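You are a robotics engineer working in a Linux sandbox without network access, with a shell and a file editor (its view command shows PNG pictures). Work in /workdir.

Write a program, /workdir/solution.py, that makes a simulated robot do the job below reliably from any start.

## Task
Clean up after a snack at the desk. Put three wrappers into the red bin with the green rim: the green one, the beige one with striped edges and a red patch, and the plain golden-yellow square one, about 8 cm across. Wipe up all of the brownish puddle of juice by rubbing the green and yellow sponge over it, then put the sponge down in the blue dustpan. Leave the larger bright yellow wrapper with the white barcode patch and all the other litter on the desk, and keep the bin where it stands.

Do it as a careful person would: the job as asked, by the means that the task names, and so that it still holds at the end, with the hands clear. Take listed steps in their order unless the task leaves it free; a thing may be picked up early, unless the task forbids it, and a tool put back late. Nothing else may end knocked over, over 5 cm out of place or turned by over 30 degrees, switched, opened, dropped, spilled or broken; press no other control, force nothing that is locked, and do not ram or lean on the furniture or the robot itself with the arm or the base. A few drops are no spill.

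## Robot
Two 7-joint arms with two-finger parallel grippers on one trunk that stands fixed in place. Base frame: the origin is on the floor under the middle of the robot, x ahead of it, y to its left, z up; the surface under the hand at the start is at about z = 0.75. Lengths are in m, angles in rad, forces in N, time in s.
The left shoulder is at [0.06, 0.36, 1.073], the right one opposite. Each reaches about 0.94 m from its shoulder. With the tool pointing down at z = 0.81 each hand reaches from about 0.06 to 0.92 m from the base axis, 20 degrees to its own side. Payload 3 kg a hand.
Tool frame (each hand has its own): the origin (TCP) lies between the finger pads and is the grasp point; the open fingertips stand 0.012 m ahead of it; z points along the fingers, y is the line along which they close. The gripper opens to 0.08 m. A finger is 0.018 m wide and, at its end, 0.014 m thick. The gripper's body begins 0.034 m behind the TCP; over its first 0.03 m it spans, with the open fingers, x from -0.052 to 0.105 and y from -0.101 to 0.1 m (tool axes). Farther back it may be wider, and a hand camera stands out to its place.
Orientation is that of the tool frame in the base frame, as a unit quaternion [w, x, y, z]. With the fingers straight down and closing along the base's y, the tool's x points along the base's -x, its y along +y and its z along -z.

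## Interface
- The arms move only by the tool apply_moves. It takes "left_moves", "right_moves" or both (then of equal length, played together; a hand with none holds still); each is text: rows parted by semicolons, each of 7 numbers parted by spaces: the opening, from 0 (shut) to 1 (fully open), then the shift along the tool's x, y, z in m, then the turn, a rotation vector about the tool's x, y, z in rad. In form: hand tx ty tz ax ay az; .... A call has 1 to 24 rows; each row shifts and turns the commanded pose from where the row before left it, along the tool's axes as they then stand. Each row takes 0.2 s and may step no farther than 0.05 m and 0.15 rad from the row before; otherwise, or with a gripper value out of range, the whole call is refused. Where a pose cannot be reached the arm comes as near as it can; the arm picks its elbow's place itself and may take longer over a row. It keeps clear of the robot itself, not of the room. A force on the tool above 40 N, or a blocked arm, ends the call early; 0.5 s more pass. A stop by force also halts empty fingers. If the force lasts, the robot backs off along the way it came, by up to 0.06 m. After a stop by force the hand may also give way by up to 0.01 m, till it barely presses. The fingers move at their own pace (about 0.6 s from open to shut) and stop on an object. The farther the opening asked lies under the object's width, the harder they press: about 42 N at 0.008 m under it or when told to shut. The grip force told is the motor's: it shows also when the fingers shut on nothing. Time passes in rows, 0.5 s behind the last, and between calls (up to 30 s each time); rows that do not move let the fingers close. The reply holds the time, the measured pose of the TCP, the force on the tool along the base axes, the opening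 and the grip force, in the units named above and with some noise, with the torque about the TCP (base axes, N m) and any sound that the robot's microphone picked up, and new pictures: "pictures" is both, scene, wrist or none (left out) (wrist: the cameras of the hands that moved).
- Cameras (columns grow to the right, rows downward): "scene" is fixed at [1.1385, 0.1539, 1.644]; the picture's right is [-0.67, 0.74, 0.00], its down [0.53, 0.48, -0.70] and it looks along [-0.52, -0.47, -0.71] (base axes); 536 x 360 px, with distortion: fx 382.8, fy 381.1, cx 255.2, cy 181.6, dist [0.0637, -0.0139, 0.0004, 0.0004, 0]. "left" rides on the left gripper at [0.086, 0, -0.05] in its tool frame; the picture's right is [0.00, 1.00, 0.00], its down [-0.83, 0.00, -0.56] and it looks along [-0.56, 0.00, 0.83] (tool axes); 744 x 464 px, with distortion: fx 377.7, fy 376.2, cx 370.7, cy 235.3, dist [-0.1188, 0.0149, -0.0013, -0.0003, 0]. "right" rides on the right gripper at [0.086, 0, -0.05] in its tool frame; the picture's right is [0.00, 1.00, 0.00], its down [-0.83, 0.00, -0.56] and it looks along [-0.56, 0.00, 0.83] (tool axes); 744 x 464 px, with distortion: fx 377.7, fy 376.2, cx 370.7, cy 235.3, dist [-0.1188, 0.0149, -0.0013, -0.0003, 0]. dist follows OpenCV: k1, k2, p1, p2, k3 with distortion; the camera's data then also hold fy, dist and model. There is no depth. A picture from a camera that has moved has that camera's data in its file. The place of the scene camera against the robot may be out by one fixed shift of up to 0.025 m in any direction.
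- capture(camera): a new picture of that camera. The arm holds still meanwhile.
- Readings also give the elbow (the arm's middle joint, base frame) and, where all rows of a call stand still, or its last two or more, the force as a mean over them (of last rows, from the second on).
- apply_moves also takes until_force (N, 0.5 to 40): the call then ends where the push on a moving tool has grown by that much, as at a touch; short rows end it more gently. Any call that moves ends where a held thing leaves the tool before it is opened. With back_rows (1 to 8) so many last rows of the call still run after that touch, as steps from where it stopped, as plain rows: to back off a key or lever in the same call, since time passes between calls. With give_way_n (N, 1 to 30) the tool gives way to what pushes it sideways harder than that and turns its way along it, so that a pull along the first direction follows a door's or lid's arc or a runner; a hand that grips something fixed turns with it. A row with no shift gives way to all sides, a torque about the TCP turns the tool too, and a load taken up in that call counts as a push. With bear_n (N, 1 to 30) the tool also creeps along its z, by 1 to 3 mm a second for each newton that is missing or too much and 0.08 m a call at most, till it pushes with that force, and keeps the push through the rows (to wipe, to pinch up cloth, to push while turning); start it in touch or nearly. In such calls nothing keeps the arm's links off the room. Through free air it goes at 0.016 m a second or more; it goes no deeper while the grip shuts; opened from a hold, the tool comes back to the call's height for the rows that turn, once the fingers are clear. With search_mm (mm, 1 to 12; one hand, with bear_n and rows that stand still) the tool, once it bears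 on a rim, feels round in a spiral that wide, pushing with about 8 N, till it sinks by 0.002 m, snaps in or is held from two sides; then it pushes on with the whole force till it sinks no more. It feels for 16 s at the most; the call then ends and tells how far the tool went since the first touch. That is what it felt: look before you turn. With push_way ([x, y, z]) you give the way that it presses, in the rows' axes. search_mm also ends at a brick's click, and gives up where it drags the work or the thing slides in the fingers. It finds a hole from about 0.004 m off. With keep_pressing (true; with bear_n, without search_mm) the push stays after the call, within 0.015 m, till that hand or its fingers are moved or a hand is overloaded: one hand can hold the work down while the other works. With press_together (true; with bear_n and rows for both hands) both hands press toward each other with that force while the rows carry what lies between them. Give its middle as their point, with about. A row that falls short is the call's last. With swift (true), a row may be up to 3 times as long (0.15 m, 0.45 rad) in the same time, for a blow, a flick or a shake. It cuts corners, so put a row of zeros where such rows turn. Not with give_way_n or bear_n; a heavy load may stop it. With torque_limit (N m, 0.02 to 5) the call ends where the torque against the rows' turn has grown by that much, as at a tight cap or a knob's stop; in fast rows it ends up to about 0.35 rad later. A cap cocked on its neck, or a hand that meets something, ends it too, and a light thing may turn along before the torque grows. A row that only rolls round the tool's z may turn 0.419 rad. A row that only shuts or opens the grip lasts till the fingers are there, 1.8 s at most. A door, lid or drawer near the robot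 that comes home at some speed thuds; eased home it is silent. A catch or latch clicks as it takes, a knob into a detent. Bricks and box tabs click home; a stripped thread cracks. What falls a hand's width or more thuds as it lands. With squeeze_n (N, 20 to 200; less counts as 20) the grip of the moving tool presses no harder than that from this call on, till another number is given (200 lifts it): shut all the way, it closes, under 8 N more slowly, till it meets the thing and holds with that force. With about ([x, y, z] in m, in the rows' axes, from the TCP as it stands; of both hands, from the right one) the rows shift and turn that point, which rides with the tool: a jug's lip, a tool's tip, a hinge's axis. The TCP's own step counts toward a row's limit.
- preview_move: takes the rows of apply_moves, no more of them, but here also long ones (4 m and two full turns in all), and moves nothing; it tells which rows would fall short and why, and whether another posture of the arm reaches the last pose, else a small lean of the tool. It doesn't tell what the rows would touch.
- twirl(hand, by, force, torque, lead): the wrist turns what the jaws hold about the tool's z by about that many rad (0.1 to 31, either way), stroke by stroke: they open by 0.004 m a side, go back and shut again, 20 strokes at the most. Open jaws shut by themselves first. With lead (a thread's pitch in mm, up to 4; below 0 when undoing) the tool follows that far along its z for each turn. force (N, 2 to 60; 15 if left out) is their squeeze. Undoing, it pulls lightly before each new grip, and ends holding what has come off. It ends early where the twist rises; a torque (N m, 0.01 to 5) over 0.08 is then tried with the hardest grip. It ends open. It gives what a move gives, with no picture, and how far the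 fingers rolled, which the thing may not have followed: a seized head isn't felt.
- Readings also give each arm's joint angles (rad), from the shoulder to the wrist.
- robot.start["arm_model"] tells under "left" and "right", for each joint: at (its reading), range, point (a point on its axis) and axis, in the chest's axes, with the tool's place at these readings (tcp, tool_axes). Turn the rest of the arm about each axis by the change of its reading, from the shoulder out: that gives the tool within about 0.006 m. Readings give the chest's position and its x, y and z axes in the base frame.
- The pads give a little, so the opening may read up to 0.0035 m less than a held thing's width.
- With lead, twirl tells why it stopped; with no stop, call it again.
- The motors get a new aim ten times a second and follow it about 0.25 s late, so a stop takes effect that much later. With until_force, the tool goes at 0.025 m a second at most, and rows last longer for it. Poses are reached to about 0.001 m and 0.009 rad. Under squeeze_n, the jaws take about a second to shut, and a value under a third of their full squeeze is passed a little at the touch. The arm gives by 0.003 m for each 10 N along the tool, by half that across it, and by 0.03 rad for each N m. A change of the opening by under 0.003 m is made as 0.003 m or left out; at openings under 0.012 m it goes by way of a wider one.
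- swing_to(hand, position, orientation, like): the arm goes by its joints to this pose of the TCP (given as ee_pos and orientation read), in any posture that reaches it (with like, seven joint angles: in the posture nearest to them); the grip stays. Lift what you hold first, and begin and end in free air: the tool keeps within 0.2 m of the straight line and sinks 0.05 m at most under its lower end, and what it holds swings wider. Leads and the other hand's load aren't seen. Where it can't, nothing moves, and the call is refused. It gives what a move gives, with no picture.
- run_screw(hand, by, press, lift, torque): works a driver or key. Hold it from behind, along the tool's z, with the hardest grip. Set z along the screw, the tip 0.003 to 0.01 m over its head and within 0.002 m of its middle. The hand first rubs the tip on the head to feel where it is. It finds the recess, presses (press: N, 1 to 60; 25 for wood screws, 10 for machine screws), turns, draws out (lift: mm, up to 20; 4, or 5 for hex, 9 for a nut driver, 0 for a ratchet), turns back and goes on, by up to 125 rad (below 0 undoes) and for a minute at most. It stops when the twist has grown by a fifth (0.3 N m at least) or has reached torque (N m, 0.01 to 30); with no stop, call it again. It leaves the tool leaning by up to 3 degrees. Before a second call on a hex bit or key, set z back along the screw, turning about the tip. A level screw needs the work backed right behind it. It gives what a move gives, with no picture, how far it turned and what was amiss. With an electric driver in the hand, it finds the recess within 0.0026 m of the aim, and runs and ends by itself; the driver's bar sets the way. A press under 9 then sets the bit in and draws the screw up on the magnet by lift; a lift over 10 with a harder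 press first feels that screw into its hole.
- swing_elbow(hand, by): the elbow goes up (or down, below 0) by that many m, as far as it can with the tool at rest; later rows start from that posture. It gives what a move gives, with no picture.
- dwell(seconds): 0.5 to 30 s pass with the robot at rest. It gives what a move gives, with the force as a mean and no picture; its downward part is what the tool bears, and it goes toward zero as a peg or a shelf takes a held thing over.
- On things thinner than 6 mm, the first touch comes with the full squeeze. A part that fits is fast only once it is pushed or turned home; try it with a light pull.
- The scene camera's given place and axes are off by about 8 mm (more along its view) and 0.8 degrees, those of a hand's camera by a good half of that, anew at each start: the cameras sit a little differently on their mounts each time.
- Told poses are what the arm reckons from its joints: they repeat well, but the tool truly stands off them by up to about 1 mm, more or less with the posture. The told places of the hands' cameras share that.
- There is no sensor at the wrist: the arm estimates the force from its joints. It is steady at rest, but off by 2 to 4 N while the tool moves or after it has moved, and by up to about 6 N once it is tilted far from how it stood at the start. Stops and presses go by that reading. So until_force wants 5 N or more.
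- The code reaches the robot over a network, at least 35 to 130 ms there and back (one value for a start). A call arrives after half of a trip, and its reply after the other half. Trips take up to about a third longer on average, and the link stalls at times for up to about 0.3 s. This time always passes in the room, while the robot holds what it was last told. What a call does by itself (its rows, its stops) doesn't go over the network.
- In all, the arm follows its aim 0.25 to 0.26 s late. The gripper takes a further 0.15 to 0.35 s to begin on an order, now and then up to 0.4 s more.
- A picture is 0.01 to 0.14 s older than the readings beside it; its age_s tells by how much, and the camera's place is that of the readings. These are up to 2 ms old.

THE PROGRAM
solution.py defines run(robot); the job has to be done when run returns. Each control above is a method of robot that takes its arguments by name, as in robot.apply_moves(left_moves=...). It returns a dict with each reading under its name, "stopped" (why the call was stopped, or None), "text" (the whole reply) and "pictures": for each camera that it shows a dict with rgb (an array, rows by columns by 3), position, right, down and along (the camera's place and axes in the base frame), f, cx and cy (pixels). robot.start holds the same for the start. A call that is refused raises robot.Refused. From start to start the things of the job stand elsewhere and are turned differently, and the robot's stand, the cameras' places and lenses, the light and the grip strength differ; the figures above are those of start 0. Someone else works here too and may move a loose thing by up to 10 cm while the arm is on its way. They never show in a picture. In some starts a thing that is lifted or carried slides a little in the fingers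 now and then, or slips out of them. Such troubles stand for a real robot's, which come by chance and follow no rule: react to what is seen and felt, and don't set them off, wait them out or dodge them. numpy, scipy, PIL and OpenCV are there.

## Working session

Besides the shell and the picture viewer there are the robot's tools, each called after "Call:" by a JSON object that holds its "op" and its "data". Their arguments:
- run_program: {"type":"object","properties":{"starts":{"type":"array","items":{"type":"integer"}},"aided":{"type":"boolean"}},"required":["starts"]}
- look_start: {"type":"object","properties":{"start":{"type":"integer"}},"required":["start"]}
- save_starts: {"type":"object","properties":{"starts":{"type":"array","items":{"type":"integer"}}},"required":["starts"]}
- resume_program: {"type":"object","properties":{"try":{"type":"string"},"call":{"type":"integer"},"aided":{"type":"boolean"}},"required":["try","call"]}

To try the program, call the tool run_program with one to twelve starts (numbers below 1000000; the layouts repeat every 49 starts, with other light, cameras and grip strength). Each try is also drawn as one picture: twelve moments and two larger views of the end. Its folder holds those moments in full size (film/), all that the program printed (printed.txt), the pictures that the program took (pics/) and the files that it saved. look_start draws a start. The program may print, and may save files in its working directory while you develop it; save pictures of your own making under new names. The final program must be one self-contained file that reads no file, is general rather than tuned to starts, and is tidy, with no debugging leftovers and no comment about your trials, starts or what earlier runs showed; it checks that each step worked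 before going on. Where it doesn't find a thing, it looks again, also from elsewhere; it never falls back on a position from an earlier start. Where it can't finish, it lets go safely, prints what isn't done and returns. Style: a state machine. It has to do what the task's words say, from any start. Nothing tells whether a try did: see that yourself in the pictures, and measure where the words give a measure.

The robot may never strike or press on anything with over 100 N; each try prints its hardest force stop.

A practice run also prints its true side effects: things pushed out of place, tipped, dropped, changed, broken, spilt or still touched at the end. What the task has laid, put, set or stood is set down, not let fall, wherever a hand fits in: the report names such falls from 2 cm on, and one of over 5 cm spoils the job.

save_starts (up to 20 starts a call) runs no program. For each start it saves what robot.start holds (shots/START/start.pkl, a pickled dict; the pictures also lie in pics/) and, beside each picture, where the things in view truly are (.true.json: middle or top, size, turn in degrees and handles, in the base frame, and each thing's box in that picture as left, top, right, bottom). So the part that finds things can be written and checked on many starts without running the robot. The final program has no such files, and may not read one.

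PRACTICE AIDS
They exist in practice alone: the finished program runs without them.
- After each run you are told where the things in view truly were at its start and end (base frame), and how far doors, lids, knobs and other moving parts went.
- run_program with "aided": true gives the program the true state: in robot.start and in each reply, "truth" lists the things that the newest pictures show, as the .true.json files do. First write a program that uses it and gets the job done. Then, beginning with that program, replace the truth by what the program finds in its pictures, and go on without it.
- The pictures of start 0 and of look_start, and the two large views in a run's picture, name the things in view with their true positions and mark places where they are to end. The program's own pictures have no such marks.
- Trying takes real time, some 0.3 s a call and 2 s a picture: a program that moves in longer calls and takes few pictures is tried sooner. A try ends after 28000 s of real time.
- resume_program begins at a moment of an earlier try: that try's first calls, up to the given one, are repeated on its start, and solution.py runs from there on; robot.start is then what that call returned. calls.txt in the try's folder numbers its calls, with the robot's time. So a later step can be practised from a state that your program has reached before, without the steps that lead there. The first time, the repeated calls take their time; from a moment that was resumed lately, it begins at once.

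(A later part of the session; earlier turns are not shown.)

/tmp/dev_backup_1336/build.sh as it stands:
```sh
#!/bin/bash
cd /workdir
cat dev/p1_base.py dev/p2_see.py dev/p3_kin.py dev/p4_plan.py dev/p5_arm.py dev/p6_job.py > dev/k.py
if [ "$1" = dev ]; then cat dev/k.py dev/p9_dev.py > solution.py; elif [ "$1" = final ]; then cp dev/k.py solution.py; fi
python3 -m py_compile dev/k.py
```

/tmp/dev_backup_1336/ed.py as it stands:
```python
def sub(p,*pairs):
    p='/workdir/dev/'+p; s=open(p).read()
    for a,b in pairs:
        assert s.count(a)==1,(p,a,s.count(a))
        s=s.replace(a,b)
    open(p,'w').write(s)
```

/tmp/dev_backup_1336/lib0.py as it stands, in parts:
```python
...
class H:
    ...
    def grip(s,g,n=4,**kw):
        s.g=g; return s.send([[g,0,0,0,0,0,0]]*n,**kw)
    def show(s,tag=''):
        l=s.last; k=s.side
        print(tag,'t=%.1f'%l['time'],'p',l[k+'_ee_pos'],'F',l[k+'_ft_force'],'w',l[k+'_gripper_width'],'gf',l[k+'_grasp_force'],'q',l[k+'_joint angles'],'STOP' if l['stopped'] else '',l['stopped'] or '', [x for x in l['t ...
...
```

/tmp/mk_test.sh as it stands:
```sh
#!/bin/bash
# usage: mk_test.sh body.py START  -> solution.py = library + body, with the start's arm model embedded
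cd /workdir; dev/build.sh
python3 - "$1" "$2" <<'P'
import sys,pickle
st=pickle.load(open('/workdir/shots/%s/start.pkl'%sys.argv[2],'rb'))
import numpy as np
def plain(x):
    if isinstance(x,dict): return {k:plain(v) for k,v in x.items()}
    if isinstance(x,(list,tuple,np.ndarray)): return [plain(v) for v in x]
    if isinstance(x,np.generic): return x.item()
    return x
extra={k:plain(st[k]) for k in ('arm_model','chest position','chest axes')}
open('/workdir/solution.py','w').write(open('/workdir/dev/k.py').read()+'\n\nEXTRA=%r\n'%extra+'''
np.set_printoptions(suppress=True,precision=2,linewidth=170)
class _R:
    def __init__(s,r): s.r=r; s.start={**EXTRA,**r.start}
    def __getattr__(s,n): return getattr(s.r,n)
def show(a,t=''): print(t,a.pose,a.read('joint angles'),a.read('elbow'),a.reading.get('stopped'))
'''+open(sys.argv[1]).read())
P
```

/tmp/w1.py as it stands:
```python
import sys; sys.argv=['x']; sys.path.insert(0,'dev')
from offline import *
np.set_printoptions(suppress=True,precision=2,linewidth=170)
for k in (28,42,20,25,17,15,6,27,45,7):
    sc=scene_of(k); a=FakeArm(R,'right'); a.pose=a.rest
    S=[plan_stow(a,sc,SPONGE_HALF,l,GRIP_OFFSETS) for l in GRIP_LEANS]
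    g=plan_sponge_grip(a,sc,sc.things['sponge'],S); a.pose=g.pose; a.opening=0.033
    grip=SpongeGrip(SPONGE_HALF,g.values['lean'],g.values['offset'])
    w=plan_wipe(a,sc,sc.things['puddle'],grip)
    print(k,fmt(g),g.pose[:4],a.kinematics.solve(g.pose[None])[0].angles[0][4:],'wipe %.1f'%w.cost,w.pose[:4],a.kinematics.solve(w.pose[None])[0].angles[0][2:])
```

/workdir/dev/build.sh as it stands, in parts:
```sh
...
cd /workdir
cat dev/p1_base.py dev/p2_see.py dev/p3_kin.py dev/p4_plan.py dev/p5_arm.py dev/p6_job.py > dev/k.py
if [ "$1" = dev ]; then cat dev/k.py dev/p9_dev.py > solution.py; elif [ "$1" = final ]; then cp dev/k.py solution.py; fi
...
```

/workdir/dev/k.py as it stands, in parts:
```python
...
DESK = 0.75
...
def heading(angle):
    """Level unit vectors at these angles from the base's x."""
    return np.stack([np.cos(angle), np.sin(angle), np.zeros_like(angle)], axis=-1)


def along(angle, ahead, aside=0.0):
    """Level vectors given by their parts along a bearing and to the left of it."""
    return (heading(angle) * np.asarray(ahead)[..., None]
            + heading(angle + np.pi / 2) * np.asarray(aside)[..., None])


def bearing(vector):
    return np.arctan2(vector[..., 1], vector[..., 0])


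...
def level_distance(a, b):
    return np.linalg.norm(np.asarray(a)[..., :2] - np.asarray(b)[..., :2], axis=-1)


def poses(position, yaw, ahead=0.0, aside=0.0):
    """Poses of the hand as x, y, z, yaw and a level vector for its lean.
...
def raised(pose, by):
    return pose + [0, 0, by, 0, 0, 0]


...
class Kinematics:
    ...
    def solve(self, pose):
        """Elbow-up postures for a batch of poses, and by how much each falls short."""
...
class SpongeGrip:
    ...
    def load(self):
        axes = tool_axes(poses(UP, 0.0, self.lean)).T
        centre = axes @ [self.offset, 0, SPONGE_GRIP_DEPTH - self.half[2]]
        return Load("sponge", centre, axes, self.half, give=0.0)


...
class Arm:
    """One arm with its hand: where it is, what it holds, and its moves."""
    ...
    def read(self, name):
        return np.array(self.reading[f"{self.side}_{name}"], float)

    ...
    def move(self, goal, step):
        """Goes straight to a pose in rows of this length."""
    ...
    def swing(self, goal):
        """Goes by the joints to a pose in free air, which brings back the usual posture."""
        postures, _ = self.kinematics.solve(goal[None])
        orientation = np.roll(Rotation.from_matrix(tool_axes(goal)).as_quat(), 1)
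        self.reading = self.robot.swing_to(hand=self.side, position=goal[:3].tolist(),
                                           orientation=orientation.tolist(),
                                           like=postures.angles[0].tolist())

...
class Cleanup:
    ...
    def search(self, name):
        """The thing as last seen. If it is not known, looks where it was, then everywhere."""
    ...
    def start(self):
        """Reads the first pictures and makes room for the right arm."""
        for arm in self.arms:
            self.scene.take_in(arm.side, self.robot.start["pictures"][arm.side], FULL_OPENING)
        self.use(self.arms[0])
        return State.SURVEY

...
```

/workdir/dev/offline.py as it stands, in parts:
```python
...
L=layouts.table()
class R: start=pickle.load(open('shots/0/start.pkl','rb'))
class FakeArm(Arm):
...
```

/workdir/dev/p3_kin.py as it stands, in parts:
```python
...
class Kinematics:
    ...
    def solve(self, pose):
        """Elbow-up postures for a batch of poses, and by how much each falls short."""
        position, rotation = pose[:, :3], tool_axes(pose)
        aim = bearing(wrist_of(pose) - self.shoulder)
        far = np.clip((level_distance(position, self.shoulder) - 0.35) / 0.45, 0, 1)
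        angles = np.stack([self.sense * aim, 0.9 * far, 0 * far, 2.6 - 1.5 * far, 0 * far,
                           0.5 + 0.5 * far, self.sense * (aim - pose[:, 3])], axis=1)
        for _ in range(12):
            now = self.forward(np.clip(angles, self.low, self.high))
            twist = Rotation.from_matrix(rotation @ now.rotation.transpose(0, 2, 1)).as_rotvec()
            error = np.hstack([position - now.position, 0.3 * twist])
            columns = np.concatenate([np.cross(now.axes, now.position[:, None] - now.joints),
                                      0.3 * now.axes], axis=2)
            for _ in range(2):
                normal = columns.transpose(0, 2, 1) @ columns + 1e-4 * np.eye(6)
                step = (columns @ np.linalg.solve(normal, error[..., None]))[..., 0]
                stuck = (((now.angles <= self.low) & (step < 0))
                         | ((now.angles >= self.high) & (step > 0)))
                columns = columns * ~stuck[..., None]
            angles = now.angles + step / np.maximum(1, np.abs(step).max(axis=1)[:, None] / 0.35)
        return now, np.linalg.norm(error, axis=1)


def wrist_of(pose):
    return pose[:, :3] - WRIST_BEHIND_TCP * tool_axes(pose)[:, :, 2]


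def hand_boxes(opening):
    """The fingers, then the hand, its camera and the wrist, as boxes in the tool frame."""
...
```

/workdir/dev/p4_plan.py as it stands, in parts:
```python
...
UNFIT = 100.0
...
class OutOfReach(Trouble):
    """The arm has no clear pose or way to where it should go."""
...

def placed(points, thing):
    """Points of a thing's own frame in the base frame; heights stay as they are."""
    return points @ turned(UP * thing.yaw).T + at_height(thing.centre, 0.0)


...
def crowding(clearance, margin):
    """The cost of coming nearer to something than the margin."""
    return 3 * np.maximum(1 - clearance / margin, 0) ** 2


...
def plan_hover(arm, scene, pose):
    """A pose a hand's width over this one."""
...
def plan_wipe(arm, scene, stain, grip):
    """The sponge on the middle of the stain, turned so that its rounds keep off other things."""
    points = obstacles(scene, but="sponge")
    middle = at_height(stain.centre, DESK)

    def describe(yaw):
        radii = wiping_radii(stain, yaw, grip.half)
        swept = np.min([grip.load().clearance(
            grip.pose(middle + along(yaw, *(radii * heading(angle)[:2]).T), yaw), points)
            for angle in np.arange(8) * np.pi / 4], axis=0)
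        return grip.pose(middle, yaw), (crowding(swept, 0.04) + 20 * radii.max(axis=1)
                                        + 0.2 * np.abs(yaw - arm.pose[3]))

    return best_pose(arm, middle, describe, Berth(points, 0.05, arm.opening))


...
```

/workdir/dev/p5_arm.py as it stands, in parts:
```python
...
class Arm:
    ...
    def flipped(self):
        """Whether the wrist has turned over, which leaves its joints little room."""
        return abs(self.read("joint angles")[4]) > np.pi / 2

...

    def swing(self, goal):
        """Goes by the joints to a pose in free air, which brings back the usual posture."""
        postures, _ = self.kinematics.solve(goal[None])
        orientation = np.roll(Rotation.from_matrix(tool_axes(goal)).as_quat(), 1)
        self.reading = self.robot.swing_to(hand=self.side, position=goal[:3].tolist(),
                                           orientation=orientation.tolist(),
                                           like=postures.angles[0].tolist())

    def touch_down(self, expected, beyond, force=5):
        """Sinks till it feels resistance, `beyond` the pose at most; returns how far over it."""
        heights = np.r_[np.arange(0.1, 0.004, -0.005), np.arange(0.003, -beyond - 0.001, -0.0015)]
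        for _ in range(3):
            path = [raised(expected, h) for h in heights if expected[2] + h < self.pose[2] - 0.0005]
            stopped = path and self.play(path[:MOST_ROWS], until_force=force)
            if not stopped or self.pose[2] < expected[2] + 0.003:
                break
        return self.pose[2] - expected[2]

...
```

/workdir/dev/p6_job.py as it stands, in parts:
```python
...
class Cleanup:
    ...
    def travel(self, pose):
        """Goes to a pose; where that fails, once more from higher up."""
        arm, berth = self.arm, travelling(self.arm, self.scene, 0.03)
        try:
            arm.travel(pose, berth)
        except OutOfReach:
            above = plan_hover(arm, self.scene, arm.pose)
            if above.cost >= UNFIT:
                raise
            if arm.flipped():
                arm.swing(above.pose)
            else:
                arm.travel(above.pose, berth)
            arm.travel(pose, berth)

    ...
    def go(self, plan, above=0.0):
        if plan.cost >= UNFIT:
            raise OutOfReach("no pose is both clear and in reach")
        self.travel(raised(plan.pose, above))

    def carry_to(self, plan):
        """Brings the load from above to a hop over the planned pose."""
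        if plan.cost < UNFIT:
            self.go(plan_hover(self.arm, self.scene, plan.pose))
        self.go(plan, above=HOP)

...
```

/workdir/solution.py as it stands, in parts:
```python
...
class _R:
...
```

```bash
cd /workdir; cat > /tmp/q3.py <<'E'
import sys,glob,re,pickle; sys.path.insert(0,'dev')
from k import *
np.set_printoptions(suppress=True,precision=2,linewidth=170)
st=pickle.load(open('shots/0/start.pkl','rb')); K=Kinematics(st,'right')
out=[]
for f in sorted(glob.glob('runs/02[0-5]*/log.txt')+glob.glob('runs/019*/log.txt')):
    t=open(f).read()
    m=re.search(r'^WIPE.*?(?=^CHECK_PUDDLE)',t,re.S|re.M)
    if not m: continue
    p=re.findall(r'plan_wipe r cost \S+ \[(.*?)\]',m[0])
    if not p: continue
    pose=np.array(p[-1].split(),float); Q=np.array([q.split() for q in re.findall(r' q \[(.*?)\]',m[0])][-6:],float)
    aim=bearing(pose[:3]-K.shoulder); lean=np.r_[pose[4:],0]
    fwd,side=lean@heading(aim),lean@heading(aim+np.pi/2); r=level_distance(pose,K.shoulder)
    up=poses(pose[:3],aim,fwd); M=K.solve(up[None])[0].angles[0]
    out.append((M[5],'%s r%.2f fwd%5.2f side%5.2f yaw%5.2f planar q4 %.2f q6 %5.2f | real q3 %4.1f q4 %.1f q5 %4.1f..%4.1f q6 %4.1f q7 %4.1f'%(f[5:18].replace('start',''),r,fwd,side,pose[3],M[3],M[5],Q[-1,2],Q[-1,3],Q[0,4],Q[-1,4],Q[-1,5],Q[-1,6])))
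for _,l in sorted(out): print(l)
E
python3 /tmp/q3.py
```

```text
022_1985 r0.30 fwd 0.33 side 0.14 yaw 0.79 planar q4 2.98 q6 -0.52 | real q3  0.2 q4 2.7 q5  2.6.. 2.5 q6  0.1 q7 -2.8
022_1991 r0.31 fwd 0.37 side 0.29 yaw 1.07 planar q4 2.98 q6 -0.52 | real q3  0.3 q4 2.8 q5  2.3.. 2.2 q6  0.3 q7 -2.8
019_1471 r0.33 fwd 0.25 side 0.23 yaw 1.17 planar q4 2.98 q6 -0.45 | real q3  2.4 q4 2.8 q5  2.0.. 1.9 q6  0.3 q7 -2.3
022_1961 r0.31 fwd 0.21 side 0.28 yaw 1.33 planar q4 2.98 q6 -0.43 | real q3  2.4 q4 2.8 q5  1.9.. 1.8 q6  0.4 q7 -2.5
023_1964 r0.36 fwd 0.24 side 0.00 yaw 0.38 planar q4 2.92 q6 -0.34 | real q3  0.3 q4 2.9 q5  0.4.. 0.5 q6 -0.2 q7 -0.4
025_706/ r0.34 fwd 0.16 side 0.01 yaw 0.29 planar q4 2.94 q6 -0.23 | real q3  0.3 q4 2.9 q5  0.6.. 0.7 q6 -0.1 q7 -0.6
020_1512 r0.36 fwd 0.17 side 0.27 yaw 1.34 planar q4 2.90 q6 -0.22 | real q3  0.8 q4 2.7 q5 -1.2..-1.2 q6  0.0 q7 -0.2
019_1512 r0.35 fwd 0.16 side 0.28 yaw 1.36 planar q4 2.90 q6 -0.21 | real q3  0.8 q4 2.8 q5 -1.2..-1.1 q6  0.0 q7 -0.4
022_1988 r0.36 fwd 0.17 side 0.27 yaw 1.38 planar q4 2.88 q6 -0.20 | real q3  1.2 q4 2.5 q5  1.3.. 1.9 q6 -0.4 q7 -3.1
025_703/ r0.34 fwd 0.15 side 0.11 yaw 0.86 planar q4 2.92 q6 -0.20 | real q3  1.0 q4 2.5 q5  1.4.. 2.0 q6 -0.3 q7 -2.6
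025_701/ r0.36 fwd 0.16 side 0.04 yaw 0.61 planar q4 2.89 q6 -0.20 | real q3  0.3 q4 2.8 q5  0.6.. 0.4 q6 -0.1 q7 -0.6
022_1980 r0.34 fwd 0.14 side 0.28 yaw 1.31 planar q4 2.92 q6 -0.19 | real q3  0.9 q4 2.8 q5 -1.0..-1.1 q6  0.0 q7 -0.5
021_1975 r0.36 fwd 0.15 side 0.15 yaw 1.16 planar q4 2.88 q6 -0.17 | real q3  0.7 q4 2.9 q5  0.1..-0.1 q6 -0.1 q7 -0.9
021_1977 r0.35 fwd 0.11 side 0.24 yaw 1.35 planar q4 2.90 q6 -0.13 | real q3  1.0 q4 2.9 q5  0.2.. 0.3 q6 -0.0 q7 -1.5
025_708/ r0.41 fwd 0.16 side 0.04 yaw 0.53 planar q4 2.75 q6 -0.11 | real q3  0.1 q4 2.7 q5  0.1.. 0.1 q6 -0.0 q7 -0.3
019_1498 r0.36 fwd 0.08 side 0.15 yaw 1.42 planar q4 2.86 q6 -0.06 | real q3  0.7 q4 2.8 q5  0.1.. 0.2 q6  0.0 q7 -1.3
019_1490 r0.35 fwd 0.06 side 0.16 yaw 1.39 planar q4 2.87 q6 -0.04 | real q3  0.8 q4 2.9 q5 -0.4..-0.4 q6  0.1 q7 -1.0
019_1497 r0.33 fwd 0.03 side 0.16 yaw 1.74 planar q4 2.91 q6 -0.01 | real q3  0.4 q4 2.9 q5  0.8.. 0.8 q6  0.1 q7 -2.0
021_1967 r0.32 fwd-0.00 side-0.00 yaw 1.35 planar q4 2.94 q6  0.01 | real q3  0.4 q4 2.9 q5 -0.6..-0.4 q6  0.1 q7 -0.6
019_1477 r0.32 fwd-0.00 side-0.00 yaw 1.25 planar q4 2.93 q6  0.01 | real q3  0.4 q4 2.9 q5 -0.7..-0.5 q6  0.1 q7 -0.5
019_1515 r0.32 fwd-0.00 side 0.07 yaw 2.03 planar q4 2.93 q6  0.02 | real q3  0.8 q4 2.9 q5 -0.6..-0.5 q6  0.1 q7 -1.3
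021_1965 r0.32 fwd-0.00 side 0.00 yaw-1.05 planar q4 2.92 q6  0.02 | real q3  0.1 q4 2.9 q5 -0.4..-0.2 q6  0.1 q7  1.6
021_1962 r0.41 fwd 0.08 side 0.14 yaw 1.36 planar q4 2.71 q6  0.03 | real q3  0.4 q4 2.7 q5  0.2.. 0.3 q6  0.1 q7 -1.3
022_1974 r0.35 fwd 0.02 side-0.08 yaw-1.04 planar q4 2.84 q6  0.03 | real q3 -0.2 q4 2.8 q5 -0.6..-0.4 q6  0.1 q7  1.6
022_1987 r0.33 fwd-0.01 side 0.16 yaw 2.00 planar q4 2.90 q6  0.04 | real q3  0.4 q4 2.9 q5  0.7.. 0.7 q6  0.2 q7 -2.2
023_1990 r0.32 fwd-0.02 side-0.07 yaw 1.78 planar q4 2.92 q6  0.04 | real q3  0.3 q4 2.9 q5 -0.9..-0.6 q6  0.2 q7 -0.8
021_1968 r0.32 fwd-0.02 side-0.17 yaw 1.88 planar q4 2.91 q6  0.04 | real q3  0.2 q4 2.9 q5 -1.1..-0.8 q6  0.3 q7 -0.7
021_1972 r0.36 fwd 0.02 side 0.03 yaw 1.46 planar q4 2.81 q6  0.06 | real q3  0.5 q4 2.8 q5 -0.5..-0.4 q6  0.2 q7 -0.8
019_1492 r0.41 fwd 0.06 side 0.15 yaw 1.48 planar q4 2.71 q6  0.06 | real q3  0.5 q4 2.7 q5  0.0.. 0.1 q6  0.1 q7 -1.3
025_700/ r0.35 fwd 0.00 side 0.00 yaw 1.97 planar q4 2.85 q6  0.06 | real q3  0.1 q4 2.9 q5 -0.1..-0.1 q6  0.1 q7 -1.6
023_1960 r0.35 fwd 0.00 side-0.00 yaw-1.08 planar q4 2.84 q6  0.06 | real q3  0.1 q4 2.8 q5 -0.1..-0.1 q6  0.1 q7  1.3
019_1484 r0.35 fwd-0.00 side-0.01 yaw-1.33 planar q4 2.84 q6  0.06 | real q3 -0.0 q4 2.9 q5 -0.3..-0.1 q6  0.1 q7  1.6
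023_1992 r0.36 fwd 0.00 side 0.00 yaw 1.57 planar q4 2.80 q6  0.09 | real q3  0.2 q4 2.8 q5 -0.2..-0.3 q6  0.2 q7 -1.0
023_1983 r0.36 fwd-0.00 side-0.00 yaw 1.45 planar q4 2.80 q6  0.09 | real q3  0.3 q4 2.8 q5 -0.4..-0.3 q6  0.2 q7 -0.8
023_1986 r0.37 fwd-0.00 side-0.00 yaw 1.34 planar q4 2.79 q6  0.09 | real q3  0.3 q4 2.8 q5 -0.3..-0.3 q6  0.2 q7 -0.7
025_714/ r0.36 fwd-0.01 side 0.16 yaw 1.94 planar q4 2.80 q6  0.10 | real q3  0.4 q4 2.8 q5  0.5.. 0.5 q6  0.2 q7 -2.0
021_1970 r0.36 fwd-0.01 side 0.16 yaw 2.01 planar q4 2.80 q6  0.10 | real q3  0.9 q4 2.8 q5 -0.7..-0.6 q6  0.2 q7 -1.2
022_1981 r0.41 fwd 0.00 side 0.00 yaw 1.40 planar q4 2.66 q6  0.16 | real q3  0.4 q4 2.6 q5 -0.5..-0.4 q6  0.3 q7 -0.7
023_1981 r0.41 fwd-0.00 side 0.00 yaw 0.32 planar q4 2.67 q6  0.17 | real q3  0.2 q4 2.6 q5 -0.3..-0.2 q6  0.3 q7  0.1
019_1491 r0.41 fwd 0.00 side-0.01 yaw-1.09 planar q4 2.66 q6  0.17 | real q3  0.1 q4 2.7 q5 -0.2..-0.1 q6  0.2 q7  1.5
021_1976 r0.41 fwd 0.00 side-0.00 yaw-0.83 planar q4 2.65 q6  0.17 | real q3  0.0 q4 2.6 q5 -0.1..-0.1 q6  0.2 q7  1.2
025_704/ r0.41 fwd-0.00 side-0.00 yaw 1.58 planar q4 2.65 q6  0.17 | real q3  1.9 q4 2.5 q5  1.5.. 1.4 q6  0.9 q7 -2.1
023_1984 r0.41 fwd-0.00 side-0.00 yaw-1.08 planar q4 2.65 q6  0.17 | real q3  0.0 q4 2.7 q5 -0.0..-0.0 q6  0.2 q7  1.3
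025_707/ r0.41 fwd 0.00 side 0.00 yaw 0.59 planar q4 2.65 q6  0.17 | real q3  0.3 q4 2.6 q5 -0.3..-0.3 q6  0.3 q7 -0.1
021_1978 r0.41 fwd-0.00 side 0.01 yaw 2.05 planar q4 2.65 q6  0.17 | real q3  0.3 q4 2.7 q5 -0.4..-0.3 q6  0.2 q7 -1.4
021_1973 r0.41 fwd-0.00 side 0.00 yaw-0.79 planar q4 2.65 q6  0.18 | real q3  0.1 q4 2.6 q5 -0.2..-0.1 q6  0.2 q7  1.2
025_702/ r0.42 fwd 0.00 side 0.00 yaw-0.85 planar q4 2.64 q6  0.18 | real q3  0.1 q4 2.6 q5 -0.2..-0.1 q6  0.2 q7  1.2
022_1982 r0.41 fwd-0.01 side 0.16 yaw 1.93 planar q4 2.65 q6  0.18 | real q3  0.6 q4 2.7 q5 -0.2..-0.1 q6  0.2 q7 -1.6
021_1963 r0.41 fwd-0.02 side-0.23 yaw 1.82 planar q4 2.63 q6  0.20 | real q3  0.2 q4 2.6 q5 -0.8..-0.7 q6  0.4 q7 -0.8
022_1971 r0.33 fwd-0.16 side-0.20 yaw 1.33 planar q4 2.82 q6  0.28 | real q3  0.3 q4 2.8 q5 -0.7..-0.6 q6  0.5 q7 -0.4
023_1979 r0.40 fwd-0.09 side-0.20 yaw 1.36 planar q4 2.64 q6  0.29 | real q3  0.1 q4 2.6 q5 -0.6..-0.5 q6  0.4 q7 -0.6
022_1966 r0.68 fwd 0.24 side 0.22 yaw 1.39 planar q4 1.85 q6  0.30 | real q3  0.4 q4 1.8 q5 -0.2..-0.2 q6  0.4 q7 -0.7
023_1988 r0.38 fwd-0.14 side-0.28 yaw-1.63 planar q4 2.66 q6  0.35 | real q3 -1.1 q4 2.6 q5  0.7.. 0.7 q6  0.5 q7  1.7
022_1996 r0.37 fwd-0.17 side-0.43 yaw 1.57 planar q4 2.69 q6  0.36 | real q3  0.2 q4 2.6 q5 -0.9..-0.7 q6  0.7 q7 -0.4
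025_705/ r0.40 fwd-0.14 side-0.20 yaw 1.16 planar q4 2.60 q6  0.37 | real q3  0.1 q4 2.5 q5 -0.5..-0.5 q6  0.5 q7 -0.5
023_1989 r0.42 fwd-0.13 side-0.27 yaw-1.66 planar q4 2.55 q6  0.39 | real q3 -1.0 q4 2.5 q5  0.6.. 0.5 q6  0.5 q7  1.7
020_1479 r0.42 fwd-0.16 side-0.45 yaw 1.57 planar q4 2.52 q6  0.44 | real q3  0.2 q4 2.4 q5 -0.8..-0.7 q6  0.8 q7 -0.5
019_1476 r0.69 fwd 0.15 side 0.41 yaw 1.89 planar q4 1.75 q6  0.46 | real q3  0.6 q4 1.7 q5 -0.0..-0.1 q6  0.5 q7 -1.4
019_1479 r0.43 fwd-0.22 side-0.42 yaw 1.41 planar q4 2.46 q6  0.53 | real q3  0.4 q4 2.4 q5 -0.8..-0.8 q6  0.9 q7 -0.3
023_1966 r0.69 fwd-0.00 side 0.32 yaw 2.24 planar q4 1.61 q6  0.70 | real q3  0.4 q4 1.6 q5  0.1.. 0.1 q6  0.8 q7 -1.7
```

```bash
cat > /tmp/t1.py <<'E'
def run(robot):
    a=Arm(_R(robot),'right'); a.opening=0.0326; show(a,'start')
    pose=a.pose; side=np.sign(a.read('joint angles')[4])
    aim=bearing(pose[:3]-a.kinematics.shoulder)
    for ahead,aside,up in ((0.3,0,0),(0.55,0,0),(0.35,-0.35*side,0),(0,-0.35*side,0.03),(0,0,0.08)):
        try: a.move(raised(np.r_[pose[:4],along(aim,ahead,aside)[:2]],up),0.02)
        except Trouble as e: print(e)
        show(a,str((ahead,aside)))
    g=raised(a.pose,0.05)
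    try: a.swing(g); show(a,'swing')
    except Exception as e: print(repr(e))
E
/tmp/mk_test.sh /tmp/t1.py 703
```

```text
(no output)
```

Call:
{"op": "resume_program", "data": {"try": "025_start703", "call": 100, "aided": true}}

```text
start 703: the program ran to its end; ended at 226 s after 10 calls; force stops 0; side effects: sponge is still touched; picture: runs/029_start703/film.png
truly, at the start (base frame, m): toffee wrapper middle [0.354, -0.05, 0.757], turned -44.0 degrees; red bin middle [0.73, -0.3, 0.849], turned -90.0 degrees; pea snack wrapper middle [0.539, -0.084, 0.755], turned 6.0 degrees; cake wrapper middle [0.752, -0.06, 0.754], turned -75.0 degrees; sponge middle [0.545, -0.265, 0.766]; desk dustpan middle [0.758, -0.549, 0.778], turned -88.0 degrees; green bin ring middle [0.73, -0.3, 0.938], turned -90.0 degrees
truly, at the end (base frame, m): toffee wrapper middle [0.73, -0.303, 0.776]; red bin middle [0.73, -0.3, 0.849], turned -90.0 degrees; pea snack wrapper middle [0.712, -0.276, 0.758]; cake wrapper middle [0.732, -0.306, 0.762]; sponge middle [0.439, -0.266, 0.855], turned 36.0 degrees; desk dustpan middle [0.758, -0.549, 0.778], turned -88.0 degrees; wafer wrapper middle [0.47, -0.443, 0.756], turned -39.0 degrees; green bin ring middle [0.73, -0.3, 0.938], turned -90.0 degrees
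start [ 0.44 -0.26  0.83  0.61 -0.02  0.04] [-0.15  0.47  0.46  2.17  2.84 -0.57 -3.22] [ 0.27 -0.35  1.32] None
(0.3, 0) [ 0.44 -0.26  0.83  0.61  0.29  0.08] [ 0.13  0.25  0.24  2.43  2.68 -0.18 -2.95] [ 0.21 -0.32  1.36] None
(0.55, 0) [ 0.44 -0.26  0.83  0.6   0.54  0.13] [ 1.11  0.2  -0.75  2.61  2.87  0.17 -3.05] [ 0.16 -0.28  1.37] None
(0.35, np.float64(-0.35)) [ 0.43 -0.26  0.83  0.61  0.42 -0.25] [ 1.44  0.53 -0.86  2.42  2.78 -0.19 -2.72] [ 0.15 -0.16  1.32] None
the arm fell short
(0, np.float64(-0.35)) [ 0.43 -0.26  0.86  0.61  0.15 -0.32] [ 0.92  0.45 -0.45  2.21  2.83 -0.57 -2.98] [ 0.21 -0.22  1.33] None
the arm fell short
(0, 0) [ 0.43 -0.27  0.87  0.61  0.12 -0.22] [ 0.72  0.35 -0.31  2.23  2.88 -0.57 -3.1 ] [ 0.21 -0.26  1.34] None
Refused('it found no way there; nothing moved')
```

```bash
cat > /tmp/t1.py <<'E'
def run(robot):
    a=Arm(_R(robot),'right'); a.opening=0.0326; show(a,'start')
    b=Arm(_R(robot),'left'); show(b,'left')
    try: b.swing(raised(b.pose,-0.05)); show(b,'left swing')
    except Exception as e: print('left',repr(e))
    pose=a.pose; side=np.sign(a.read('joint angles')[4])
    aim=bearing(pose[:3]-a.kinematics.shoulder)
    for ahead,aside,up in ((0.55,0.1,0),(0.45,0.45*side,0),(0.1,0.5*side,0),(0,0.3*side,0.05),(0,0,0.08)):
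        try: a.move(raised(np.r_[pose[:4],along(aim,ahead,aside)[:2]],up),0.02)
        except Trouble as e: print(e)
        show(a,'%.2f %.2f'%(ahead,aside))
    g=raised(a.pose,0.05)
    try: a.swing(g); show(a,'swing')
    except Exception as e: print(repr(e))
E
/tmp/mk_test.sh /tmp/t1.py 703
```

```text
(no output)
```

Call:
{"op": "resume_program", "data": {"try": "025_start703", "call": 100, "aided": true}}

```text
start 703: the program ran to its end; ended at 227 s after 7 calls; force stops 0; side effects: sponge is still touched; picture: runs/030_start703/film.png
truly, at the start (base frame, m): toffee wrapper middle [0.354, -0.05, 0.757], turned -44.0 degrees; red bin middle [0.73, -0.3, 0.849], turned -90.0 degrees; pea snack wrapper middle [0.539, -0.084, 0.755], turned 6.0 degrees; cake wrapper middle [0.752, -0.06, 0.754], turned -75.0 degrees; sponge middle [0.545, -0.265, 0.766]; desk dustpan middle [0.758, -0.549, 0.778], turned -88.0 degrees; green bin ring middle [0.73, -0.3, 0.938], turned -90.0 degrees
truly, at the end (base frame, m): toffee wrapper middle [0.73, -0.303, 0.776]; red bin middle [0.73, -0.3, 0.849], turned -90.0 degrees; pea snack wrapper middle [0.712, -0.276, 0.758]; cake wrapper middle [0.732, -0.306, 0.762]; sponge middle [0.441, -0.259, 0.949], turned 39.0 degrees; desk dustpan middle [0.758, -0.549, 0.778], turned -88.0 degrees; wafer wrapper middle [0.47, -0.443, 0.756], turned -39.0 degrees; green bin ring middle [0.73, -0.3, 0.938], turned -90.0 degrees
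start [ 0.44 -0.26  0.83  0.61 -0.02  0.04] [-0.15  0.47  0.46  2.17  2.84 -0.57 -3.22] [ 0.27 -0.35  1.32] None
left [0.38 0.43 1.2  0.   0.   0.  ] [ 0.16 -0.77 -0.27  2.4  -0.18  1.5  -0.02] [-0.1   0.41  1.36] None
left swing [ 0.38  0.43  1.15 -0.   -0.    0.  ] [-0.21 -0.74 -0.01  2.54 -0.01  1.35 -0.22] [-0.09  0.33  1.36] None
0.55 0.10 [ 0.44 -0.26  0.83  0.61  0.5   0.23] [ 0.03  0.14  0.26  2.61  2.79  0.15 -3.13] [ 0.18 -0.34  1.38] None
0.45 0.45 [ 0.44 -0.26  0.83  0.6   0.32  0.55] [-0.23  0.1   0.44  2.72  1.84  0.43 -2.17] [ 0.17 -0.35  1.38] None
0.10 0.50 [ 0.44 -0.26  0.83  0.61 -0.02  0.51] [-0.23  0.12  0.39  2.68  1.05  0.54 -1.42] [ 0.18 -0.36  1.38] None
0.00 0.30 [ 0.44 -0.26  0.88  0.6  -0.07  0.29] [-0.19 -0.07  0.4   2.72  0.61  0.59 -0.93] [ 0.12 -0.34  1.39] None
0.00 0.00 [ 0.44 -0.26  0.91  0.61 -0.   -0.  ] [-0.29 -0.21  0.58  2.75  0.21  0.58 -0.5 ] [ 0.07 -0.32  1.4 ] None
swing [ 0.44 -0.26  0.96  0.61  0.   -0.  ] [ 0.25 -0.31  0.    2.72 -0.    0.73 -0.35] [ 0.04 -0.36  1.4 ] None
```

```bash
cd /workdir/dev; cat > /tmp/e6.py <<'E'
import sys,re; sys.path.insert(0,'/workdir/dev')
from ed import sub
s=open('/workdir/dev/p5_arm.py').read()
old=s[s.index('    def swing(self, goal):'):s.index('    def touch_down(')]
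sub('p5_arm.py',(old,'''    def unflip(self):
        """Leans the hand out, aside and upright again, which rolls a flipped wrist back."""
        pose, side = self.pose, np.sign(self.read("joint angles")[4])
        aim = bearing(pose[:3] - self.kinematics.shoulder)
        for ahead, aside, height in ((0.55, 0.1, 0.08), (0.45, 0.45, 0.08), (0.1, 0.5, 0.08),
                                     (0.0, 0.3, 0.13)):
            lean = along(aim, ahead, side * aside)[:2]
            self.move(np.r_[pose[:2], DESK + height, pose[3], lean], 0.02)

'''))
sub('p6_job.py',('''        """Goes to a pose; where that fails, once more from higher up."""''','''        """Goes to a pose; where that fails, once more with the wrist righted or from higher up."""'''),
('''            above = plan_hover(arm, self.scene, arm.pose)
            if above.cost >= UNFIT:
                raise
            if arm.flipped():
                arm.swing(above.pose)
            else:
                arm.travel(above.pose, berth)
''','''            if arm.flipped():
                arm.unflip()
            else:
                arm.travel(fit_pose(plan_hover(arm, self.scene, arm.pose)), berth)
'''),
('''        if plan.cost >= UNFIT:
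            raise OutOfReach("no pose is both clear and in reach")
        self.travel(raised(plan.pose, above))
''','''        self.travel(raised(fit_pose(plan), above))
'''),
('''        if plan.cost < UNFIT:
            self.go(plan_hover(self.arm, self.scene, plan.pose))
''','''        self.go(plan_hover(self.arm, self.scene, fit_pose(plan)))
'''))
sub('p4_plan.py',('''def placed(points, thing):''','''def fit_pose(plan):
    if plan.cost >= UNFIT:
        raise OutOfReach("no pose is both clear and in reach")
    return plan.pose


def placed(points, thing):'''),
('''    """The sponge on the middle of the stain, turned so that its rounds keep off other things."""''',
'''    """The sponge on the middle of the stain, turned so that its rounds keep off other things.

    The wrist must not be bent backwards, or it creeps over into a flip during the rounds.
    """'''),
('''        return grip.pose(middle, yaw), (crowding(swept, 0.04) + 20 * radii.max(axis=1)
                                        + 0.2 * np.abs(yaw - arm.pose[3]))
''','''        pose = grip.pose(middle, yaw)
        return pose, (crowding(swept, 0.04) + 20 * radii.max(axis=1)
                      + (np.minimum(arm.kinematics.wrist_bend(pose), 0) / 0.06) ** 2)
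'''))
sub('p3_kin.py',('''        return now, np.linalg.norm(error, axis=1)
''','''        return now, np.linalg.norm(error, axis=1)

    def wrist_bend(self, pose):
        """The wrist's bend within the upright plane through the shoulder, below 0 if backwards."""
        aim = bearing(pose[:, :3] - self.shoulder)
        ahead = (pose[:, 4:] * heading(aim)[:, :2]).sum(axis=1)
        return self.solve(poses(pose[:, :3], aim, ahead))[0].angles[:, 5]
'''))
E
python3 /tmp/e6.py && ./build.sh dev; cd ..; python3 /tmp/w1.py; for s in 704 707 708; do echo "=== $s"; awk '/INJECT/{p=1} p' runs/025_start$s/log.txt | grep -E 'INJECT|TRUTH|TROUBLE|^[A-Z]|LOOK' | cut -c1-170 | head -$([ $s = 707 ] && echo 44 || echo 18); done
```

```text
28 0.8(le32 of6 ro2) [ 0.57 -0.17  0.78 -1.6 ] [0.16 0.6  1.99] wipe 1.6 [ 0.4  -0.23  0.78  3.73] [-0.01  2.6  -0.12  0.56 -3.25]
42 0.6(le11 of19 ro1) [ 0.55 -0.14  0.78 -0.31] [-0.11  0.25  0.86] wipe 1.2 [ 0.4  -0.25  0.78  2.04] [ 0.17  2.77  0.46  0.14 -2.15]
20 0.1(le16 of10 ro-1) [ 0.52 -0.23  0.78  0.31] [-0.02  0.02 -0.01] wipe 1.2 [ 0.4  -0.28  0.78  3.63] [-0.03  2.74 -0.11  0.32 -3.29]
25 3.6(le30 of12 ro-5) [ 0.5  -0.23  0.78  0.82] [ 0.32 -0.21 -0.91] wipe 1.3 [ 0.36 -0.23  0.78  3.73] [-0.01  2.73 -0.1   0.49 -3.21]
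17 0.8(le18 of8 ro-5) [ 0.54 -0.27  0.78  0.7 ] [ 0.12  0.01 -0.65] wipe 1.2 [ 0.4  -0.28  0.78  3.64] [-0.03  2.73 -0.13  0.35 -3.29]
15 0.5(le17 of1 ro-2) [ 0.52 -0.23  0.78  0.59] [ 0.1   0.01 -0.42] wipe 1.2 [ 0.4  -0.23  0.78  3.72] [-0.02  2.71 -0.1   0.35 -3.27]
6 4.0(le48 of4 ro-11) [0.73 0.12 0.78 1.93] [ 0.27  0.83 -1.62] wipe 2.2 [0.6  0.07 0.78 3.5 ] [ 0.05  0.87  0.08  1.53 -2.89]
27 0.4(le8 of12 ro0) [ 0.45 -0.14  0.78 -1.03] [-0.18  0.25  1.73] wipe 1.5 [ 0.35 -0.25  0.78  2.03] [ 0.27  2.91  0.58  0.04 -2.15]
45 0.1(le5 of-0 ro-1) [ 0.5  -0.2   0.78  0.27] [-0.03  0.2   0.12] wipe 1.3 [ 0.35 -0.23  0.78  2.03] [ 0.21  2.94  0.34  0.01 -1.91]
7 0.0(le0 of0 ro1) [ 0.47 -0.2   0.78  0.28] [0.01 0.22 0.09] wipe 1.3 [ 0.35 -0.23  0.78 -1.11] [-0.    2.95 -0.   -0.    1.52]
=== 704
!! INJECT ('drop', 'discard_wrapper', 'beige wrapper', 2, 0.5, 0) [0.774 -0.116 1.034]
!! TROUBLE discard_wrapper Trouble('the beige wrapper slipped out')
RECOVER beige wrapper t68
SURVEY beige wrapper t71
  LOOK #33 right eye [0.65 -0.39 1.33] | rail1.002, bin[0.779 -0.251] e1, tumbler[1.033 -0.082] e5, dustpan[0.842 -0.527] e4 part
PINCH_WRAPPER beige wrapper t74
  LOOK #35 right eye [0.65 -0.05 1.11] | rail1.002
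  LOOK #37 right eye [0.62 -0.03 1.10] | rail1.002
  LOOK #39 right eye [0.47 -0.14 1.25] | rail1.002, bin[0.775 -0.251] e5 part, dustpan[0.839 -0.528] e6 part, sponge[0.544 -0.152] e1, large[0.517 -0.384] e10, golden[0.3
  LOOK #41 right eye [0.71 -0.18 1.19] | rail1.002, bin[0.777 -0.248] e4 part
  LOOK #43 right eye [0.65 -0.61 1.22] | rail1.002, dustpan[0.846 -0.531] e1, sponge[0.547 -0.151] e2, large[0.520 -0.389] e4, puddle[0.456 -0.236]
  LOOK #46 right eye [0.58 0.05 1.19] | rail1.002
  LOOK #48 right eye [0.36 -0.52 1.25] | rail1.002, large[0.517 -0.390] e4, golden[0.337 -0.014] e4, puddle[0.440 -0.241] part
  LOOK #50 right eye [0.35 0.10 1.24] | rail1.002, golden[0.337 -0.011] e7
CHECK_BIN beige wrapper t110
  LOOK #52 right eye [0.72 -0.28 1.22] | rail1.002, bin[0.778 -0.252] e2, dustpan[0.845 -0.529] e1 part, sponge[0.547 -0.152] e2, large[0.519 -0.383] e10 part, puddle[0.4
  LOOK #54 right eye [0.75 -0.28 1.22] | rail1.002, bin[0.779 -0.251] e2, dustpan[0.846 -0.531] e1 part, sponge[0.545 -0.151] e1, large[0.519 -0.383] e11, puddle[0.455 -0
  LOOK #56 right eye [0.67 -0.28 1.20] | rail1.002, bin[0.777 -0.252] e4, dustpan[0.843 -0.526] e5, sponge[0.546 -0.153] e1
=== 707
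!! INJECT ('drop', 'discard_wrapper', 'golden wrapper', 1, 0.75, 0) [0.706 -0.176 1.035]
      TRUTH sponge [0.598 -0.208 0.766] -> [0.601 -0.209 0.766]
!! TROUBLE discard_wrapper Trouble('the golden wrapper slipped out')
RECOVER golden wrapper t108
      TRUTH toffee wrapper [0.701 -0.189 0.759] -> [0.701 -0.186 0.759]
SURVEY golden wrapper t110
      TRUTH toffee wrapper [0.701 -0.186 0.759] -> [0.701 -0.182 0.759]
  LOOK #50 right eye [0.67 -0.40 1.32] | rail1.006, bin[0.831 -0.264] e2, tumbler[1.033 -0.081] e6
PINCH_WRAPPER golden wrapper t114
      TRUTH toffee wrapper [0.701 -0.181 0.759] -> [0.704 -0.174 0.759]
      TRUTH sponge [0.606 -0.210 0.766] -> [0.611 -0.211 0.766]
  LOOK #52 right eye [0.42 -0.02 1.11] | rail1.006, sponge[0.611 -0.209] e2, golden[0.711 -0.171] e7, puddle[0.455 -0.207] part
      TRUTH toffee wrapper [0.704 -0.174 0.759] -> [0.705 -0.163 0.759]
      TRUTH sponge [0.611 -0.211 0.766] -> [0.619 -0.211 0.766]
  LOOK #54 right eye [0.59 -0.12 0.91] | rail1.006, dustpan[0.813 -0.582] e8 part, sponge[0.619 -0.209] e2 part, golden[0.710 -0.161] e5
      TRUTH toffee wrapper [0.705 -0.163 0.759] -> [0.705 -0.155 0.759]
      TRUTH sponge [0.619 -0.211 0.766] -> [0.624 -0.210 0.766]
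      TRUTH toffee wrapper [0.705 -0.155 0.759] -> [0.703 -0.152 0.756]
      TRUTH toffee wrapper [0.703 -0.152 0.756] -> [0.705 -0.157 0.770]
      TRUTH sponge [0.626 -0.210 0.766] -> [0.637 -0.202 0.770]
      TRUTH sponge [0.637 -0.202 0.770] -> [0.637 -0.201 0.780]
DISCARD_WRAPPER golden wrapper t135
      TRUTH sponge [0.637 -0.201 0.780] -> [0.685 -0.087 0.902]
      TRUTH sponge [0.685 -0.087 0.902] -> [0.810 -0.263 1.078]
  LOOK #61 right eye [0.75 -0.29 1.18] | rail1.006
      TRUTH sponge [0.810 -0.264 1.077] -> [0.801 -0.246 1.144]
  LOOK #63 right eye [0.77 -0.29 1.26] | rail1.006, tumbler[1.033 -0.080] e6
      TRUTH sponge [0.802 -0.246 1.143] -> [0.754 -0.288 1.182]
  LOOK #65 right eye [0.68 -0.29 1.28] | rail1.006, dustpan[0.806 -0.576] e5 part
!! TROUBLE discard_wrapper OutOfReach('the bin cannot be seen past the golden wrapper')
SET_ASIDE golden wrapper t147
      TRUTH sponge [0.755 -0.288 1.182] -> [0.547 -0.061 0.831]
      TRUTH sponge [0.547 -0.061 0.831] -> [0.538 -0.064 0.797]
      TRUTH sponge [0.538 -0.064 0.797] -> [0.525 -0.102 0.777]
      TRUTH toffee wrapper [0.560 -0.034 0.775] -> [0.560 -0.031 0.761]
      TRUTH sponge [0.525 -0.102 0.777] -> [0.526 -0.121 0.766]
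      TRUTH toffee wrapper [0.560 -0.031 0.761] -> [0.558 -0.030 0.759]
SURVEY golden wrapper t158
  LOOK #72 right eye [0.64 -0.31 1.33] | rail1.006, bin[0.831 -0.264] e3, tumbler[1.035 -0.083] e7, dustpan[0.807 -0.579] e3 part
PINCH_WRAPPER golden wrapper t163
  LOOK #74 right eye [0.53 -0.05 1.11] | rail1.006, sponge[0.526 -0.121] e1, large[0.520 -0.379] e14, golden[0.563 -0.026] e4, puddle[0.453 -0.228]
  LOOK #76 right eye [0.50 -0.09 0.93] | rail1.006, golden[0.561 -0.023] e5
      TRUTH toffee wrapper [0.557 -0.028 0.759] -> [0.559 -0.023 0.774]
      TRUTH sponge [0.527 -0.120 0.766] -> [0.554 -0.097 0.767]
=== 708
!! INJECT ('drop', 'discard_wrapper', 'beige wrapper', 1, 0.25, 1) [0.824 0.013 0.824]
  LOOK #33 right eye [0.71 -0.25 1.18] | rail1.010, bin[0.784 -0.236] e2 part, dustpan[0.895 -0.608] e2 part
CHECK_BIN beige wrapper t84
  LOOK #39 right eye [0.66 -0.25 1.21] | rail1.006, bin[0.786 -0.236] e1, dustpan[0.898 -0.609] e5, sponge[0.572 -0.218] e3 part, beige[0.848 0.018] e15 part
!! TROUBLE check_bin Trouble('the beige wrapper lies beside the bin')
RECOVER beige wrapper t86
SURVEY beige wrapper t89
  LOOK #43 right eye [0.66 -0.38 1.33] | rail1.010, bin[0.788 -0.236] e2, tumbler[1.036 -0.078] e10, dustpan[0.897 -0.610] e5 part, beige[0.861 0.041] e41 part
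PINCH_WRAPPER beige wrapper t92
  LOOK #46 right eye [0.74 -0.02 0.89] | rail1.010, beige[0.851 0.009] e8 part
      TRUTH cake wrapper [0.845 0.004 0.755] -> [0.846 0.008 0.763]
DISCARD_WRAPPER beige wrapper t110
  LOOK #54 right eye [0.72 -0.26 1.18] | rail1.010, bin[0.786 -0.237] e2 part
      TRUTH pea snack wrapper [0.771 -0.236 0.763] -> [0.771 -0.200 0.761]
      TRUTH cake wrapper [0.782 -0.228 0.928] -> [0.784 -0.249 0.764]
CHECK_BIN beige wrapper t125
  LOOK #60 right eye [0.70 -0.26 1.21] | rail1.010, bin[0.785 -0.236] e1, dustpan[0.895 -0.607] e2 part, sponge[0.572 -0.217] e3, golden[0.481 -0.099] e8, puddle[0.457 -0
PINCH_WRAPPER golden wrapper t127
```

```bash
cd /workdir; ls; ls dev; wc -l dev/p*.py; cat dev/build.sh
```

```text
__pycache__
dev
pics
runs
shots
solution.py
start0
view
__pycache__
armmodel.py
brief.sh
build.sh
cam.py
e1.py
e2.py
e3.py
e4.py
e5.py
e6.py
ed.py
ends.py
ends2.py
evalsee.py
exp_wipe.py
final_024.py
k.py
layouts.py
lib0.py
looks.py
mkfault.py
mont.py
offline.py
old1
old2
p1_base.py
p2_see.py
p3_kin.py
p4_plan.py
p5_arm.py
p6_job.py
p8_fault.py
p9_dev.py
replay.py
stats.py
stats2.py
wafer.pkl
  128 dev/p1_base.py
  502 dev/p2_see.py
  168 dev/p3_kin.py
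  401 dev/p4_plan.py
  133 dev/p5_arm.py
  394 dev/p6_job.py
   33 dev/p8_fault.py
   85 dev/p9_dev.py
 1844 total
#!/bin/bash
cd /workdir
cat dev/p1_base.py dev/p2_see.py dev/p3_kin.py dev/p4_plan.py dev/p5_arm.py dev/p6_job.py > dev/k.py
if [ "$1" = dev ]; then cat dev/k.py dev/p9_dev.py > solution.py; elif [ "$1" = final ]; then cp dev/k.py solution.py; fi
python3 -m py_compile dev/k.py
```

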